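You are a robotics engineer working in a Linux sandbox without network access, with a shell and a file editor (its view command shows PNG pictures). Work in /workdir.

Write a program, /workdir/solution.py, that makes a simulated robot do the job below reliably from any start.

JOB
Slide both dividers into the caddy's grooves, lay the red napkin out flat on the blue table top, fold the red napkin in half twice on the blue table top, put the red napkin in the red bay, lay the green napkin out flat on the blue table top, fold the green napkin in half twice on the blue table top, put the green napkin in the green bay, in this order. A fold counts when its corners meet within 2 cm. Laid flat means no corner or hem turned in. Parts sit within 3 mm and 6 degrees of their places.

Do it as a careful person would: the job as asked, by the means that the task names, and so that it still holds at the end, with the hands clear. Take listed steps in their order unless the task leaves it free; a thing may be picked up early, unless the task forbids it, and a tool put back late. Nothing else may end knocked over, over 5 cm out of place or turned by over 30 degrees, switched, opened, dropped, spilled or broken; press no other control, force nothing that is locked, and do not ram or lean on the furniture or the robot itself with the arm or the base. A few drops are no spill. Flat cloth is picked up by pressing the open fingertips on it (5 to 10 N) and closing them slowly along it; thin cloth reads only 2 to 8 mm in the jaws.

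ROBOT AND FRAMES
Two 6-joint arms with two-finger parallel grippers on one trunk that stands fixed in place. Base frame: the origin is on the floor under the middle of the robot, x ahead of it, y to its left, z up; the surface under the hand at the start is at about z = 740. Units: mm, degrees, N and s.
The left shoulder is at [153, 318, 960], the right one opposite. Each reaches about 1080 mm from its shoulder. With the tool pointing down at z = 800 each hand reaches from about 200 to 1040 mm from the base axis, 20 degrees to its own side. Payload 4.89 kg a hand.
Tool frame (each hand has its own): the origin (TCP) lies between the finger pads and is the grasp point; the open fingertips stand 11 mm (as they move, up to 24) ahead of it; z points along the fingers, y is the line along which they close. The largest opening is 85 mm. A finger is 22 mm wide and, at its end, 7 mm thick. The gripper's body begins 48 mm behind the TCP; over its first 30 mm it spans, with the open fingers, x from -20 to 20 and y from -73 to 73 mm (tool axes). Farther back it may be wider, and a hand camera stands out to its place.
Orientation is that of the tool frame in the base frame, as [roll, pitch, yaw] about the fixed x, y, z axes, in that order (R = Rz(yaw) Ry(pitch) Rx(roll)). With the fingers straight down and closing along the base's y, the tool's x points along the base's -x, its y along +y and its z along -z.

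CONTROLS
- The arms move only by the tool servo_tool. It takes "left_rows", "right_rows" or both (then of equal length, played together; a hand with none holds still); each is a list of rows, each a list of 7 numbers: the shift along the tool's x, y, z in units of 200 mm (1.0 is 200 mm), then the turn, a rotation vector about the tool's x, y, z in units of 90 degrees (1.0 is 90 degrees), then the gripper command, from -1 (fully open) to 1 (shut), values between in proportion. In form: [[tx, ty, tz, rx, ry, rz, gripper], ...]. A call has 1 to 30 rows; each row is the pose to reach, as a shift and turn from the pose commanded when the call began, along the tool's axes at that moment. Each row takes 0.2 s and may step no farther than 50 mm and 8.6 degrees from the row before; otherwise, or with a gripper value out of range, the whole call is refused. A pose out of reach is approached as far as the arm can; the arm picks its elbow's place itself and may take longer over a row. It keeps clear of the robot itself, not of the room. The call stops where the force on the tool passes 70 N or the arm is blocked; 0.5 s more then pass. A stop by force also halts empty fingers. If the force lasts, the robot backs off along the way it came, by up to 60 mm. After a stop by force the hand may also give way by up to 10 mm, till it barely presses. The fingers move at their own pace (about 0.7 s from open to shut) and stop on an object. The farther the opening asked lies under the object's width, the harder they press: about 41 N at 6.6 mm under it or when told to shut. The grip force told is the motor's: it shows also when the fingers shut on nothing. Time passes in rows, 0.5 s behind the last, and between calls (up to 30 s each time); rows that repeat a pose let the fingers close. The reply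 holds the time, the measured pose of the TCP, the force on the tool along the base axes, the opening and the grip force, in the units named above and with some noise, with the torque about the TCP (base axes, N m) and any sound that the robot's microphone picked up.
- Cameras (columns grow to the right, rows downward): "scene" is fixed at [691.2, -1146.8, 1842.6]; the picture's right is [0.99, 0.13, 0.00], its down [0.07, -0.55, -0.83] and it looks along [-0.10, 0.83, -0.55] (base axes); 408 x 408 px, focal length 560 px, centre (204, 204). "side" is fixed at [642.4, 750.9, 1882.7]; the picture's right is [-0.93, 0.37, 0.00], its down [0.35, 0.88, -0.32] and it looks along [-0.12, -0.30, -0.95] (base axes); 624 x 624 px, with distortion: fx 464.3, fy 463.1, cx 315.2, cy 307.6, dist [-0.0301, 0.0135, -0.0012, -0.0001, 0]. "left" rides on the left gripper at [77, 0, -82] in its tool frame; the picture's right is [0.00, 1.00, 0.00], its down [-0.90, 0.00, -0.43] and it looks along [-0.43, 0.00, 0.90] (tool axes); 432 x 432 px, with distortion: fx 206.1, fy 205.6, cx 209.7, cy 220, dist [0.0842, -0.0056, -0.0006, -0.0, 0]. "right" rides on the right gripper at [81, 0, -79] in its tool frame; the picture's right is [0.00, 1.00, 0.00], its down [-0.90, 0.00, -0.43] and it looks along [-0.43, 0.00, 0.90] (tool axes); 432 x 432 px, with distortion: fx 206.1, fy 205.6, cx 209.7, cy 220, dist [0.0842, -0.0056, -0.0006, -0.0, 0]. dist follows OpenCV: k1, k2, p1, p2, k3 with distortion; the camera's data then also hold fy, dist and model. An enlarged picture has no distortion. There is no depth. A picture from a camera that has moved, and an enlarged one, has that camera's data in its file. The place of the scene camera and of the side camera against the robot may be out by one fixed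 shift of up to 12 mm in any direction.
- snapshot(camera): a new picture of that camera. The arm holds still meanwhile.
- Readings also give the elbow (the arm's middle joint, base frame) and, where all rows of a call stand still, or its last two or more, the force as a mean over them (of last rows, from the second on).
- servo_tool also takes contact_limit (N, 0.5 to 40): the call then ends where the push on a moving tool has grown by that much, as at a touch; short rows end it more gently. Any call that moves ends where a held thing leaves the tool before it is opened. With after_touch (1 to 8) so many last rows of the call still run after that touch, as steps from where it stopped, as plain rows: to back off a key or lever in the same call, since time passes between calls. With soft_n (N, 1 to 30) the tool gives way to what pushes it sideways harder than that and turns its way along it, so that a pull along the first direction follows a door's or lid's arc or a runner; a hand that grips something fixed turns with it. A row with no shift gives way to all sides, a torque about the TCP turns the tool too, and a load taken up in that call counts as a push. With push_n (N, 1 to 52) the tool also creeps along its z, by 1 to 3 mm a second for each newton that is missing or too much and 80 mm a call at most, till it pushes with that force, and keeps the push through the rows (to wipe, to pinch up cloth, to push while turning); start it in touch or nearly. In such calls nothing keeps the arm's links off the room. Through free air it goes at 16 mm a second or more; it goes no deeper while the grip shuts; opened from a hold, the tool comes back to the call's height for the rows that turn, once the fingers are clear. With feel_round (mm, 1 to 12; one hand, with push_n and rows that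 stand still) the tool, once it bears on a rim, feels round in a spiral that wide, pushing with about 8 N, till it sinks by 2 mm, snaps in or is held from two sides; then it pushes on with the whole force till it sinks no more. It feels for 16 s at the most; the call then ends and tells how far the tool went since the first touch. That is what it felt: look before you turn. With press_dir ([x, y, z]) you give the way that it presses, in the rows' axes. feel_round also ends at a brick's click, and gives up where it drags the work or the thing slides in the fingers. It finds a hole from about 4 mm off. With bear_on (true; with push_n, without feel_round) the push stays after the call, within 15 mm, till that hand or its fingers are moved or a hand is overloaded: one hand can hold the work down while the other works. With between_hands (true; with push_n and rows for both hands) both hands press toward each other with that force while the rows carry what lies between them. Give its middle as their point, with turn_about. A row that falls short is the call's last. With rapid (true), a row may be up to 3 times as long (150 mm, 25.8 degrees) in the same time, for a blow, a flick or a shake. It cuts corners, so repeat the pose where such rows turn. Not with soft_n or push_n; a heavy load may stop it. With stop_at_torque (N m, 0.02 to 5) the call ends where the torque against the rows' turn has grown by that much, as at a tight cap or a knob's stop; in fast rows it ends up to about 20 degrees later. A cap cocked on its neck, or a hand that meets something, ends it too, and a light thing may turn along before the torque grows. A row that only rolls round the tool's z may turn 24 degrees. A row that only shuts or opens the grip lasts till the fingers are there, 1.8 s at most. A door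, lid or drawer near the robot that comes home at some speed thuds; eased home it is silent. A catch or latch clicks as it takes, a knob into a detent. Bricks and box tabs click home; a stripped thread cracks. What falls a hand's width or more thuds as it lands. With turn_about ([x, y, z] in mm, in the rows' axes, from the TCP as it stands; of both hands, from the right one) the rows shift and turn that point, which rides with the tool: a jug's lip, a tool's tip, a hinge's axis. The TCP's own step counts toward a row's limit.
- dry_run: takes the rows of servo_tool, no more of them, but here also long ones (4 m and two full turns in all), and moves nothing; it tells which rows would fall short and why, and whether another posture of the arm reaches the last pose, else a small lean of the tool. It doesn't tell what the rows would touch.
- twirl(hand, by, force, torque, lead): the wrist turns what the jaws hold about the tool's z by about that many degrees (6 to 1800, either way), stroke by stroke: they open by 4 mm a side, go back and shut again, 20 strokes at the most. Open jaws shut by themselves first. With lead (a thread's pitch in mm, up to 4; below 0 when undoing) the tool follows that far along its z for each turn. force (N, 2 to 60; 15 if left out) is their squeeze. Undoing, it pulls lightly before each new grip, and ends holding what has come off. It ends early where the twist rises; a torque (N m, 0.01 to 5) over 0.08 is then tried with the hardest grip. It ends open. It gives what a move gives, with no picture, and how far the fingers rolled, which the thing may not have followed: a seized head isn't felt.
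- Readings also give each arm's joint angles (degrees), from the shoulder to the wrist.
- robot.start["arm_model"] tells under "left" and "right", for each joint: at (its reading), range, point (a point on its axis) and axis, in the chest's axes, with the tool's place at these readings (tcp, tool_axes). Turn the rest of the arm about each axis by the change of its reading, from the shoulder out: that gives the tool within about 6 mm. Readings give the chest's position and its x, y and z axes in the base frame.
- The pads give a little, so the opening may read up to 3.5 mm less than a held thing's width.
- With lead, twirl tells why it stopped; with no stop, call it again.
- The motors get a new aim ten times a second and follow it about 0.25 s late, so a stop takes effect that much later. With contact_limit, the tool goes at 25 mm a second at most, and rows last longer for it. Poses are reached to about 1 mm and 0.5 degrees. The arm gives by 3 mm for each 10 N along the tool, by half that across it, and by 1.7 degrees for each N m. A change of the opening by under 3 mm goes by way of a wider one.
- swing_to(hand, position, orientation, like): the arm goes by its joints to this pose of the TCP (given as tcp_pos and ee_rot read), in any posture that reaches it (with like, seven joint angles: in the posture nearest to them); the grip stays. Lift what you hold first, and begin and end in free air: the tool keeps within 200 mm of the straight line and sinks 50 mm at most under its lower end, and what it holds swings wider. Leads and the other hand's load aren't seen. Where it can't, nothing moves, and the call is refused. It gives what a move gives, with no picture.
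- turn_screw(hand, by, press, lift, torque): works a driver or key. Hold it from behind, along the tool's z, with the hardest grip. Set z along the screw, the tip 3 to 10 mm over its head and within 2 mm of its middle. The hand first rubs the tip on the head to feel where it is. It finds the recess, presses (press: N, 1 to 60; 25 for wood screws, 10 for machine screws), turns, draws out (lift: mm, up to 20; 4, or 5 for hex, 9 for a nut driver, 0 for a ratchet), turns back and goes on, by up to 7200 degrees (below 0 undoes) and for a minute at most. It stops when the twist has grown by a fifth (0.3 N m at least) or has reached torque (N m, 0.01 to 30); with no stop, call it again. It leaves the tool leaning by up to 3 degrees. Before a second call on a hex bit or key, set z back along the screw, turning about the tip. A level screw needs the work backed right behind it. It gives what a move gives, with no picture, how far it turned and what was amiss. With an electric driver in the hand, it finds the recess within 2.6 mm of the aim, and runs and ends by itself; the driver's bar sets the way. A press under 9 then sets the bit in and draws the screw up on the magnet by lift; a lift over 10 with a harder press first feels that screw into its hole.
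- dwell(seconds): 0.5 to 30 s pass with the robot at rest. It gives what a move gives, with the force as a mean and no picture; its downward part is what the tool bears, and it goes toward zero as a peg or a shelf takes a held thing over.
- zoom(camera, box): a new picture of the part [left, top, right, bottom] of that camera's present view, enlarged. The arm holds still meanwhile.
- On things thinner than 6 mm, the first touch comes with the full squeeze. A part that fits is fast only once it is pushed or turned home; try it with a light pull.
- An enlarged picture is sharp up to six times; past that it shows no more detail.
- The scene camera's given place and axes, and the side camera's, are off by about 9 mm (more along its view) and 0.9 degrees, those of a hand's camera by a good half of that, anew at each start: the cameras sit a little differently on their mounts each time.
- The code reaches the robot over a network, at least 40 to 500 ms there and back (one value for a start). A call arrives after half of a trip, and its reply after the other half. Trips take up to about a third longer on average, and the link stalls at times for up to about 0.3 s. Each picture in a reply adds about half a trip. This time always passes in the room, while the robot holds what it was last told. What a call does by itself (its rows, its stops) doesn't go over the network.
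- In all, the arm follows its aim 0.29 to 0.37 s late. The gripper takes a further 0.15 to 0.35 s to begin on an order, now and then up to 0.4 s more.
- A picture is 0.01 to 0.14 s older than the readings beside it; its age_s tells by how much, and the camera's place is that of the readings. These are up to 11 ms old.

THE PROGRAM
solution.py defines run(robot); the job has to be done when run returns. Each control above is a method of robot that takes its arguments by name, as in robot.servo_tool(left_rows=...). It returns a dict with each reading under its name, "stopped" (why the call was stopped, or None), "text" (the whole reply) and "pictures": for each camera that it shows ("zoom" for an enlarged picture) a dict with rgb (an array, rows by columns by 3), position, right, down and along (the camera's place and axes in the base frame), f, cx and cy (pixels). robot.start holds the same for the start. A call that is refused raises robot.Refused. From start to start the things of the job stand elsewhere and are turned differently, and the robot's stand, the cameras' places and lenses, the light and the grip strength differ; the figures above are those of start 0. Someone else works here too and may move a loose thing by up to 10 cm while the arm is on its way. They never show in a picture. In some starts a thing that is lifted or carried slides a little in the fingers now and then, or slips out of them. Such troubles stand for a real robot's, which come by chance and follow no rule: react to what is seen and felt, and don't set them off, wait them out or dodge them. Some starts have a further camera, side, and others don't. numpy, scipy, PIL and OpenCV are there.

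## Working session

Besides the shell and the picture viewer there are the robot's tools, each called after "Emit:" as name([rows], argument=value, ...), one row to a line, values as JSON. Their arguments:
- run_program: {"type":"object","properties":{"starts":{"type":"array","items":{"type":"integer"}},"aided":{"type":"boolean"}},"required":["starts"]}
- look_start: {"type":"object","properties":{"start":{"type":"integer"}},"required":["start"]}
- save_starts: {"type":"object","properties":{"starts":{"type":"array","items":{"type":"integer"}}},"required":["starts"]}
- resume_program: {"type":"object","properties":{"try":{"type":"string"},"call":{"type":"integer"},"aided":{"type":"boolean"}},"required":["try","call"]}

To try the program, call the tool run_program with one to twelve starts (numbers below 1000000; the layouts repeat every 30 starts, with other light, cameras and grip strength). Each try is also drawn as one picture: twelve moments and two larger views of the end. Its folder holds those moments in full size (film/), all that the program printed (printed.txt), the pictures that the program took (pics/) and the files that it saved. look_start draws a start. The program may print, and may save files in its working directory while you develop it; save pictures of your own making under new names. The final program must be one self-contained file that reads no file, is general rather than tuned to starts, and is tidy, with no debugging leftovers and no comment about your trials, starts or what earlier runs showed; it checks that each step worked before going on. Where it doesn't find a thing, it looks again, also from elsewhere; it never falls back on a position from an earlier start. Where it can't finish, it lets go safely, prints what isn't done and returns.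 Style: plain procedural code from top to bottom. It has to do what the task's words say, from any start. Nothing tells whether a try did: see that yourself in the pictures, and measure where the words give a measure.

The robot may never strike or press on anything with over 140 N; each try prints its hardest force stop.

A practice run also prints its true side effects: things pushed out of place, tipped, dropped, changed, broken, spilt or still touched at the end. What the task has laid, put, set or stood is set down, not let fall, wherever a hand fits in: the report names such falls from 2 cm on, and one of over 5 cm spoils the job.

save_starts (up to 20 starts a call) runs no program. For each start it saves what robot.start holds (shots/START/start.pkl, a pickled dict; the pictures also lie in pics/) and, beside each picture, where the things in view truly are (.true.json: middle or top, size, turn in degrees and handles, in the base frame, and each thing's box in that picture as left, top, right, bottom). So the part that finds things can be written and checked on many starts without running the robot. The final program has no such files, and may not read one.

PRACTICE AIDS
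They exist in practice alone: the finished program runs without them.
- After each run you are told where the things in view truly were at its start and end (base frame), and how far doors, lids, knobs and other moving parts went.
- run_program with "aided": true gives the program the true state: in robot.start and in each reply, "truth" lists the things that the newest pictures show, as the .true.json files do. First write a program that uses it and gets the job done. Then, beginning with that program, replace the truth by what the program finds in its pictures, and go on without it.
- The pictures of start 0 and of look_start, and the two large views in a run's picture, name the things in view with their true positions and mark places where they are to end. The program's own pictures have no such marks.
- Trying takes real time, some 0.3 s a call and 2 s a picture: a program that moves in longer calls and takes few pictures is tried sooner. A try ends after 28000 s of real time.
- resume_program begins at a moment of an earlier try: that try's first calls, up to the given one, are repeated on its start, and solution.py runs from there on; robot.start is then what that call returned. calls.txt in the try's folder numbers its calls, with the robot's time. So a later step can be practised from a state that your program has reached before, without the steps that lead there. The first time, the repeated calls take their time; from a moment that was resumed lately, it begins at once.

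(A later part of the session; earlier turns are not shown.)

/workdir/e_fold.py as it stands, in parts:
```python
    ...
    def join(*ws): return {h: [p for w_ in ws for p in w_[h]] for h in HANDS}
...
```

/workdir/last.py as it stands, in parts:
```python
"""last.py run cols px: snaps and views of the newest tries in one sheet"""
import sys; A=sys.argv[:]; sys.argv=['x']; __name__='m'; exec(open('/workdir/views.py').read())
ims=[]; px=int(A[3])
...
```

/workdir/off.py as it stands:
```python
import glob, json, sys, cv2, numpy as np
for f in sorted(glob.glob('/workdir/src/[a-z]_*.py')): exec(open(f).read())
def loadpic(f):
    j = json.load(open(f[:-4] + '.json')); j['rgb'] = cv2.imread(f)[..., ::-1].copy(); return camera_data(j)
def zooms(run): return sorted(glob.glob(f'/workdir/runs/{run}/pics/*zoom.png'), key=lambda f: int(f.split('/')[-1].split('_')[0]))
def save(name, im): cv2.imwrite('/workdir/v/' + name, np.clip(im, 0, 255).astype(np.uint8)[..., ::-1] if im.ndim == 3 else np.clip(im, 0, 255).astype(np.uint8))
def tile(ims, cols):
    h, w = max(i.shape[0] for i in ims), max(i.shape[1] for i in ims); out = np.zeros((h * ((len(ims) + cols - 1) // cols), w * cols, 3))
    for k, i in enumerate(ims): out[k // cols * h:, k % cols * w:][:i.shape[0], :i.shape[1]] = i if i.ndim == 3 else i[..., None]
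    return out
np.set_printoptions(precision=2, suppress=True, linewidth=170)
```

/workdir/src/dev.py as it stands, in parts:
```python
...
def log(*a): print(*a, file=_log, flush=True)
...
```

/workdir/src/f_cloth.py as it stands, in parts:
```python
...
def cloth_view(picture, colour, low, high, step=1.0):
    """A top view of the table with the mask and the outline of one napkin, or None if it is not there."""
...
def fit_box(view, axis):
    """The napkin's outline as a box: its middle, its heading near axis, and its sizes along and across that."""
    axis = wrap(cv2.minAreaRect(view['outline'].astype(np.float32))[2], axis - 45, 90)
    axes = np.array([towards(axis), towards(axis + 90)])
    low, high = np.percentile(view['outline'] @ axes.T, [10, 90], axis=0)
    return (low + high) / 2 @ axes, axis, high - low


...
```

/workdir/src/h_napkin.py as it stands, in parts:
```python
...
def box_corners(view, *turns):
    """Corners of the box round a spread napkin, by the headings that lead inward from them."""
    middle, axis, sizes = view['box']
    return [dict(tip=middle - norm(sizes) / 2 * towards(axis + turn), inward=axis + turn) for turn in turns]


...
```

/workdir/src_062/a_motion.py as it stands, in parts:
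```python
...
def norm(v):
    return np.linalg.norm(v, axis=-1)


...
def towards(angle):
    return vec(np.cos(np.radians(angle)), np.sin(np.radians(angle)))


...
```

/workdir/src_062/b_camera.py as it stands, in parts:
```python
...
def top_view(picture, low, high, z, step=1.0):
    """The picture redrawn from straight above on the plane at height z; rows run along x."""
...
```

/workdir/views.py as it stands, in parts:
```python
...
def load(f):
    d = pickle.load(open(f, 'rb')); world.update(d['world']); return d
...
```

```bash
cd /workdir; cat > /tmp/c.py <<'EOF'
import sys; A=sys.argv[:]; sys.argv=['x']; __name__='m'; exec(open('/workdir/views.py').read())
ims=[]
for a in A[1:]:
    run,s,n,k=a.split(':'); f=glob.glob(f'/workdir/runs/{run}_start{s}/{n}*.pkl')[0]; d=load(f)
    v=cloth_view(d['picture'],d['colour'],d['box'][0],d['box'][1]); v['box']=fit_box(v,0)
    c=box_corners(v,int(k))[0]; mid=c['tip']+25*towards(c['inward'])
    im=np.ascontiguousarray(np.clip(top_view(d['picture'],mid-50,mid+50,741,1/3)['rgb'],0,255).astype(np.uint8)[:300,:300])
    z=''
    if d['truth']:
        t=np.array(d['truth'][0],float); p=t[np.argmin(norm(t[:,:2]-c['tip']))]; cv2.circle(im,tuple(int(q) for q in ((p[:2]-mid+50)*3)[::-1]),4,(0,255,255),1); z=p[2]-741
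    cv2.putText(im,f'{s} {n} z{z}',(3,13),0,.5,(255,255,255),1); ims.append(im)
save('a.png',tile(ims,6))
EOF
python /tmp/c.py 064:110:05:45 064:110:06:45 064:111:05:45 064:111:06:45 064:119:05:45 064:119:06:45 064:116:06:45 064:116:07:45 064:118:06:-45 064:118:06:45 062:96:09:45 062:96:09:-45 062:107:30:45 062:100:14:45 061:85:04:45 061:86:04:45 061:94:04:45 061:84:04:45; for s in 110 111 119; do sed -n '/NEAR42/,/VIEW/p' runs/064_start$s/log.txt | head -24| cut -c1-200; done
```

```text
393 [1012] note NEAR42
409 [1044] shut {'left': (2.5, 4.7, 0.2, 14.9), 'right': (3.7, 7.7, 2.0, 18.5)}
       ([[786, 216, 744], [781, 504, 741], [527, 470, 741], [564, 234, 741]], 0.83, 761.0)
412 [1057] again {'left': (0.2, 17.1)}
421 [1088] shut {'left': (2.5, 3.0, 1.8, 17.7)}
       ([[788, 216, 743], [781, 504, 741], [543, 464, 740], [564, 234, 741]], 0.82, 761.0)
424 [1104] carried {'left': ([720.0, 466.0, 1060.0], 1.8), 'right': ([720.0, 264.0, 1060.0], 2.0)}
       ([[769, 167, 839], [721, 441, 775], [706, 473, 1056], [720, 250, 1025]], 0.19, 1071.0)
STATE 426 before2 [[746, 170, 837], [720, 441, 775], [706, 473, 1057], [719, 249, 1025]] 377.0 1072.0 [1.8, 2.0]
STATE 433 after2 [[750, 173, 835], [714, 437, 774], [707, 476, 1052], [722, 247, 1027]] 375.0 1071.0 [1.8, 2.0]
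438 [1159] carried {'left': ([444.0, 466.0, 746.0], 1.8), 'right': ([444.0, 264.0, 746.0], 2.0)}
       ([[684, 171, 741], [718, 469, 741], [431, 472, 741], [440, 257, 741]], 0.92, 761.0)
465 [1206] VIEW 06_laid 1.03 [([394.0, 504.0], -48, 0.87), ([672.0, 178.0], 128, 0.86)]
343 [990] note NEAR42
356 [1014] shut {'left': (3.2, 7.4, 0.9, 37.0), 'right': (2.9, 7.3, 1.7, 37.0)}
       ([[833, 361, 741], [822, 526, 742], [595, 495, 741], [626, 256, 751]], 0.65, 775.0)
364 [1044] shut {'left': (0.9, 4.5, 1.6, 36.8)}
       ([[833, 361, 741], [822, 526, 742], [607, 491, 740], [626, 256, 751]], 0.64, 775.0)
367 [1057] carried {'left': ([720.0, 466.0, 1060.0], 1.6), 'right': ([720.0, 264.0, 1060.0], 1.7)}
       ([[784, 231, 823], [748, 509, 828], [714, 500, 1041], [709, 263, 1033]], 0.19, 1073.0)
STATE 368 before2 [[783, 230, 823], [761, 507, 827], [714, 500, 1041], [709, 263, 1032]] 354.0 1073.0 [1.6, 1.7]
STATE 374 after2 [[779, 226, 819], [762, 500, 820], [718, 499, 1033], [710, 264, 1033]] 352.0 1073.0 [1.6, 1.7]
379 [1106] carried {'left': ([447.0, 466.0, 746.0], 1.6), 'right': ([447.0, 264.0, 746.0], 1.7)}
       ([[693, 208, 741], [697, 509, 741], [442, 501, 744], [422, 258, 741]], 0.91, 760.0)
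402 [1149] VIEW 06_laid 1.03 [([680.0, 209.0], 134, 0.89), ([687.0, 511.0], -137, 0.87), ([389.0, 518.0], -50, 0.83), ([388.0, 215.0], 47, 0.81)]
360 [958] note NEAR42
375 [986] shut {'left': (3.8, 6.9, 0.7, 28.8), 'right': (3.6, 3.4, 1.7, 28.5)}
       ([[765, 216, 741], [790, 487, 742], [532, 442, 740], [606, 209, 746]], 0.69, 760.0)
385 [1022] shut {'left': (1.9, 7.9, 2.0, 29.2)}
       ([[765, 216, 741], [792, 486, 742], [547, 434, 740], [606, 209, 746]], 0.7, 762.0)
388 [1037] carried {'left': ([720.0, 466.0, 1060.0], 2.0), 'right': ([720.0, 264.0, 1060.0], 1.7)}
       ([[757, 216, 817], [758, 497, 811], [721, 470, 1057], [712, 257, 1037]], 0.25, 1079.0)
STATE 390 before2 [[729, 215, 816], [724, 496, 810], [721, 470, 1057], [712, 256, 1038]] 351.0 1079.0 [2.0, 1.7]
STATE 396 after2 [[738, 223, 810], [731, 506, 816], [728, 470, 1062], [713, 259, 1032]] 353.0 1084.0 [2.0, 1.7]
401 [1088] carried {'left': ([444.0, 466.0, 746.0], 2.0), 'right': ([444.0, 264.0, 746.0], 1.7)}
       ([[702, 213, 747], [704, 506, 742], [447, 469, 740], [437, 249, 742]], 0.88, 757.0)
   STOP 409.0 stopped in row 3 (left hand): the held thing left the tool; the commanded pose is now the measured one | 
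424 [1134] VIEW 06_laid 1.02 [([675.0, 186.0], 133, 0.88), ([397.0, 508.0], -45, 0.86), ([696.0, 475.0], -146, 0.84)]
572 [1701] note NEAR42
585 [1719] shut {'left': (2.0, 4.2, 1.5, 28.3), 'right': (3.1, 7.9, 2.0, 28.9)}
       ([[533, 466, 740], [565, 247, 750], [800, 221, 741], [801, 470, 746]], 0.77, 763.0)
   STOP 585.8 stopped in row 3 (left hand): the held thing left the tool; the commanded pose is now the measured one | 
586 [1724] carried {'left': ([557.0, 454.0, 766.0], 0.0), 'right': ([578.0, 257.0, 762.0], 2.0)}
       ([[507, 487, 746], [565, 247, 747], [790, 217, 741], [800, 469, 746]], 0.82, 777.0)
586 [1724] put down ['right'] []
609 [1763] VIEW 10_laid 0.88 [([506.0, 489.0], -40, 0.89), ([798.0, 473.0], -144, 0.84)]
673 [1945] note NEAR42
688 [1977] shut {'left': (2.4, 5.6, 1.7, 29.4), 'right': (3.5, 5.4, 1.9, 28.6)}
       ([[530, 472, 740], [566, 251, 742], [801, 241, 741], [788, 520, 745]], 0.82, 765.0)
```

View /workdir/v/a.png

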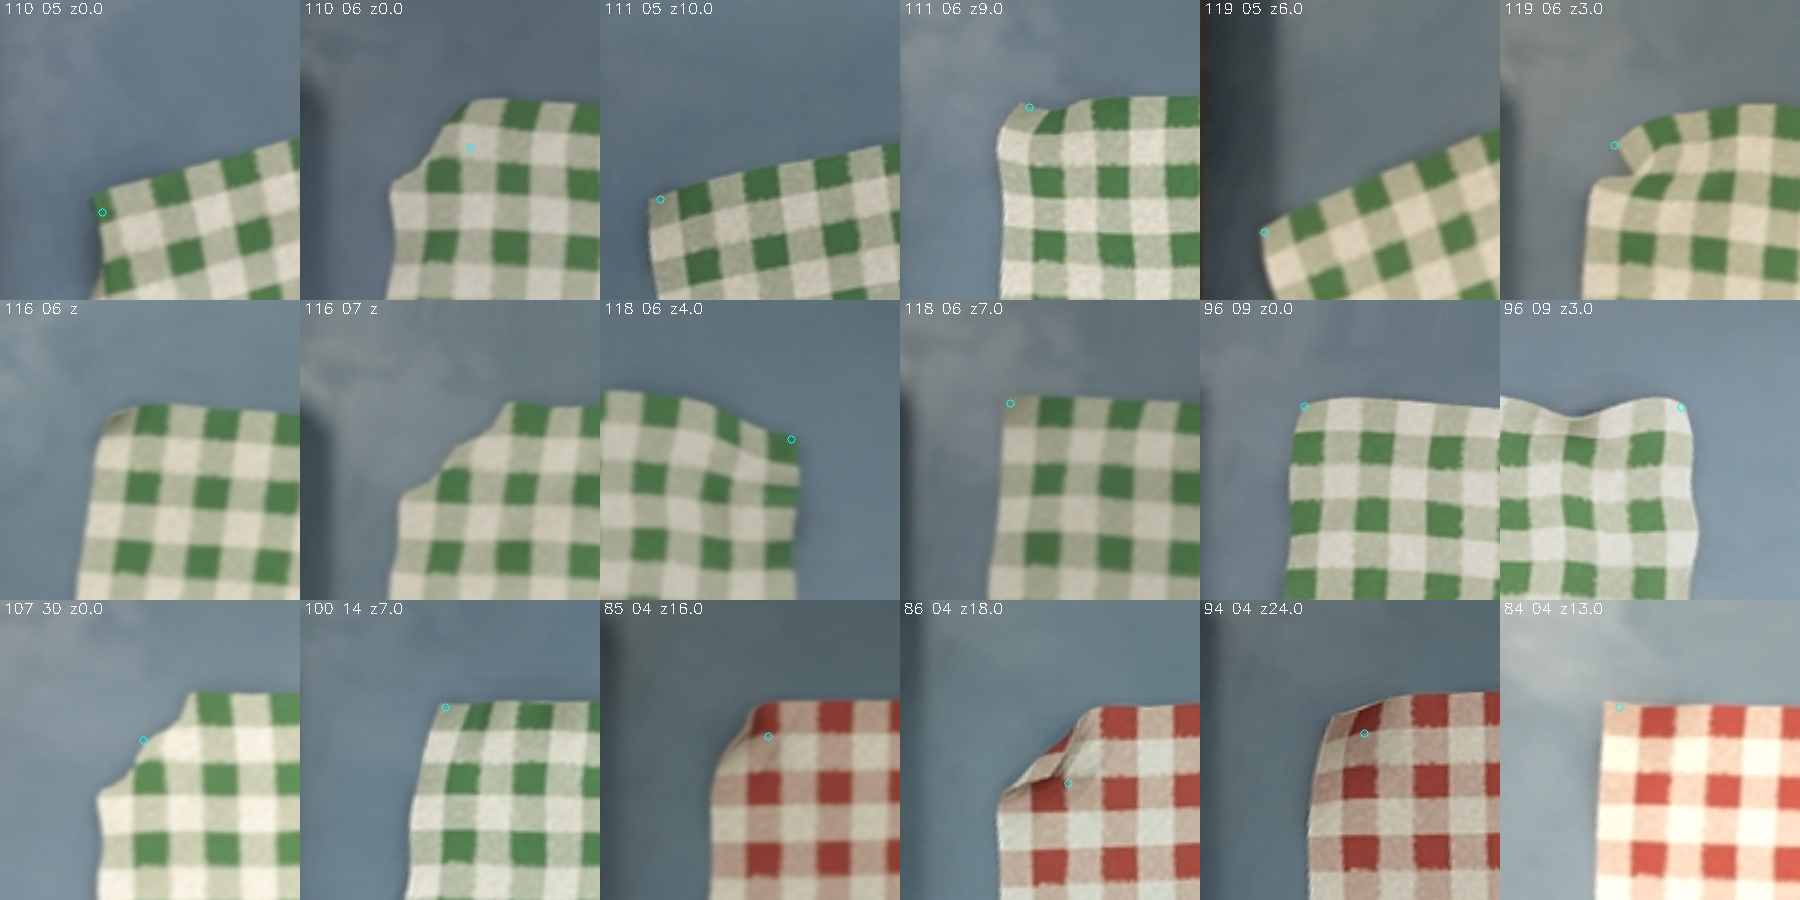

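```bash
cd /workdir; cat > /tmp/q.py <<'EOF'
import re,glob,numpy as np
np.set_printoptions(precision=0,suppress=True,linewidth=200)
for f in sorted(glob.glob('/workdir/runs/06[124]_start*/log.txt')):
    L=open(f).read().split('\n'); last=None; note=''
    for i,l in enumerate(L):
        if ' note ' in l and re.search(r'note (NEAR|FAR|g\d|sharp|blunt|L\d|T-?\d)',l): note=l.split('note ')[1][:10]
        m=re.match(r'\s+\((\[\[.*\]\])',l)
        if m:
            c=np.array(eval(m[1]),float)
            if ' shut ' in L[i-1] and last is not None and re.match('NEAR|FAR',note):
                d=c-last; print(f[14:-8],note,L[i-1].split('shut ')[1], ' '.join('%d,%d>%d,%d,%d'%(*last[k,:2],*d[k]) for k in range(4) if np.linalg.norm(d[k])>8))
            last=c
EOF
python /tmp/q.py | grep -v "30 {" | cut -c1-230
```

```text
062_start100 NEAR {'left': (2.8, 6.4, 0.1, 33.5), 'right': (3.7, 2.9, 2.0, 40.4)} 510,530>26,-35,0 539,252>24,33,-10
062_start100 NEAR {'left': (3.2, 8.1, 1.8, 40.9)} 536,495>15,-13,-1
062_start107 NEAR {'left': (2.2, 2.5, 1.6, 12.9), 'right': (2.8, 9.3, 1.6, 42.0)} 752,461>-10,2,0 481,457>32,-25,-8 531,169>26,36,1
062_start96 NEAR {'left': (2.7, 5.3, 0.0, 17.9), 'right': (3.7, 5.4, 2.1, 21.3)} 503,517>33,-30,-2 533,215>23,34,0
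062_start96 NEAR {'left': (3.2, 6.9, 0.1, 17.6)} 536,487>17,-12,0
062_start96 NEAR {'left': (3.2, 9.3, 1.5, 21.1)} 553,475>-17,-19,26
062_start96 NEAR {'left': (1.1, 4.2, 2.0, 21.9), 'right': (3.2, 8.3, 5.4, 2.8)} 402,502>14,1,-1 381,210>17,-3,0 680,189>-19,-2,0 690,487>-16,1,0
062_start97 NEAR {'left': (3.4, 12.8, 1.6, 36.3), 'right': (3.8, 5.3, 1.8, 36.7)} 493,494>30,-26,-10 526,250>21,25,-7
062_start97 FAR {'left': (2.9, 4.0, 2.0, 36.4), 'right': (3.0, 5.3, 7.5, 15.1)} 694,499>-33,-26,0 688,244>-33,37,-1
062_start97 NEAR {'left': (2.0, 3.2, 0.0, 29.7), 'right': (3.2, 7.5, 2.4, 8.8)} 502,573>37,-24,-5 568,307>17,23,-5
064_start109 NEAR42 {'left': (1.3, 5.2, 0.0, 16.8), 'right': (2.5, 8.3, 2.3, 20.7)} 518,485>37,-27,0 568,253>23,27,-1
064_start109 NEAR42 {'left': (3.4, 8.0, 0.0, 2.5)} 555,458>13,-14,-1
064_start109 NEAR42 {'left': (2.5, 3.0, 0.0, 17.2)} 568,444>-6,-6,0
064_start109 NEAR42 {'left': (1.4, 5.0, 0.0, 17.4), 'right': (4.3, 6.3, 2.1, 20.6)} 495,499>31,-32,3 541,198>23,31,1
064_start109 NEAR42 {'left': (2.8, 6.8, 1.7, 20.5)} 526,467>23,-8,3
064_start110 NEAR42 {'left': (2.5, 4.7, 0.2, 14.9), 'right': (3.7, 7.7, 2.0, 18.5)} 493,499>34,-29,-2 544,214>20,20,0
064_start110 NEAR42 {'left': (2.5, 3.0, 1.8, 17.7)} 527,470>16,-6,-1
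064_start111 NEAR42 {'left': (3.2, 7.4, 0.9, 37.0), 'right': (2.9, 7.3, 1.7, 37.0)} 561,519>34,-24,0 604,222>22,34,0
064_start111 NEAR42 {'left': (0.9, 4.5, 1.6, 36.8)} 595,495>12,-4,-1
064_start112 NEAR42 {'left': (2.4, 6.8, 1.5, 20.5), 'right': (3.3, 5.3, 1.6, 42.8)} 496,487>41,-16,-7 565,194>20,34,1
064_start112 NEAR42 {'left': (2.0, 1.3, 1.6, 0.1), 'right': (2.7, 10.1, 1.4, 43.0)} 401,496>29,-31,2 405,198>29,27,-2
064_start112 NEAR42 {'left': (0.1, 2.4, 1.1, 42.8)} 430,465>15,-17,-1
064_start112 FAR42 {'left': (3.5, 7.9, 2.0, 42.8), 'right': (3.0, 5.1, 0.2, 34.0)} 671,160>-25,36,-4 720,457>-31,-22,0 428,482>6,13,1
064_start112 FAR42 {'right': (2.0, 7.2, 1.5, 42.6)} 646,196>-17,13,12
064_start112 NEAR42 {'left': (3.2, 5.6, 1.4, 9.6), 'right': (2.6, 5.8, 0.6, 42.4)} 508,558>19,-33,-5 471,317>30,26,-1
064_start112 NEAR42 {'left': (2.1, 4.1, 1.6, 5.3), 'right': (3.4, 5.6, 1.7, 43.0)} 527,525>22,-16,8 501,343>25,-22,19
064_start112 FAR42 {'left': (3.1, 4.0, 2.3, 8.0), 'right': (2.3, 6.3, 1.4, 43.5)} 688,226>-23,40,-18 706,479>-29,-26,0 428,470>0,11,-2
064_start112 NEAR42 {'left': (2.0, 2.8, 1.4, 0.9), 'right': (2.9, 7.9, 1.8, 42.6)} 505,536>27,-28,-9 479,297>25,29,-13
064_start112 NEAR42 {'left': (2.3, 1.8, 2.1, 7.5)} 532,508>11,-15,-1
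064_start113 FAR42 {'left': (3.9, 6.8, 1.9, 5.2), 'right': (2.8, 5.2, 1.8, 43.3)} 635,258>-15,5,-1 685,487>-27,-29,0
064_start114 FAR42 {'left': (3.5, 4.7, 1.9, 23.4), 'right': (2.8, 7.6, 2.5, 23.3)} 802,509>-31,-26,-1 784,237>-27,32,-3
064_start114 FAR42 {'left': (4.3, 6.1, 1.7, 24.0), 'right': (1.8, 4.8, 1.6, 23.7)} 789,515>-30,-21,0 790,245>-32,8,1
064_start114 NEAR42 {'left': (1.9, 5.3, 1.6, 23.9), 'right': (3.3, 6.7, 0.2, 19.4)} 484,471>24,-28,-1 479,224>31,33,-3
064_start114 NEAR42 {'right': (4.0, 7.1, 1.6, 24.2)} 510,257>16,14,6
064_start118 NEAR42 {'left': (2.5, 5.4, 0.0, 26.5), 'right': (3.8, 8.0, 2.1, 32.5)} 493,512>30,-31,-5 547,217>20,33,1
064_start118 NEAR42 {'left': (2.7, 4.6, 1.9, 32.7)} 523,481>13,-9,-1
064_start118 FAR42 {'left': (3.3, 6.6, 2.1, 32.7), 'right': (2.7, 7.0, 2.0, 32.2)} 792,236>-30,14,17 795,511>-28,-27,0
064_start119 NEAR42 {'left': (3.8, 6.9, 0.7, 28.8), 'right': (3.6, 3.4, 1.7, 28.5)} 494,462>38,-20,-1 588,175>18,34,-1
064_start119 NEAR42 {'left': (1.9, 7.9, 2.0, 29.2)} 532,442>15,-8,0
064_start119 NEAR42 {'left': (2.0, 4.2, 1.5, 28.3), 'right': (3.1, 7.9, 2.0, 28.9)} 507,497>26,-31,-9 543,213>22,34,0
064_start119 FAR42 {'left': (2.8, 6.3, 1.8, 28.9), 'right': (3.3, 5.4, 3.0, 3.3)} 790,217>-16,35,0 800,469>-31,-23,1
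064_start119 NEAR42 {'left': (2.4, 5.6, 1.7, 29.4), 'right': (3.5, 5.4, 1.9, 28.6)} 502,503>28,-31,-7 542,217>24,34,-8
```

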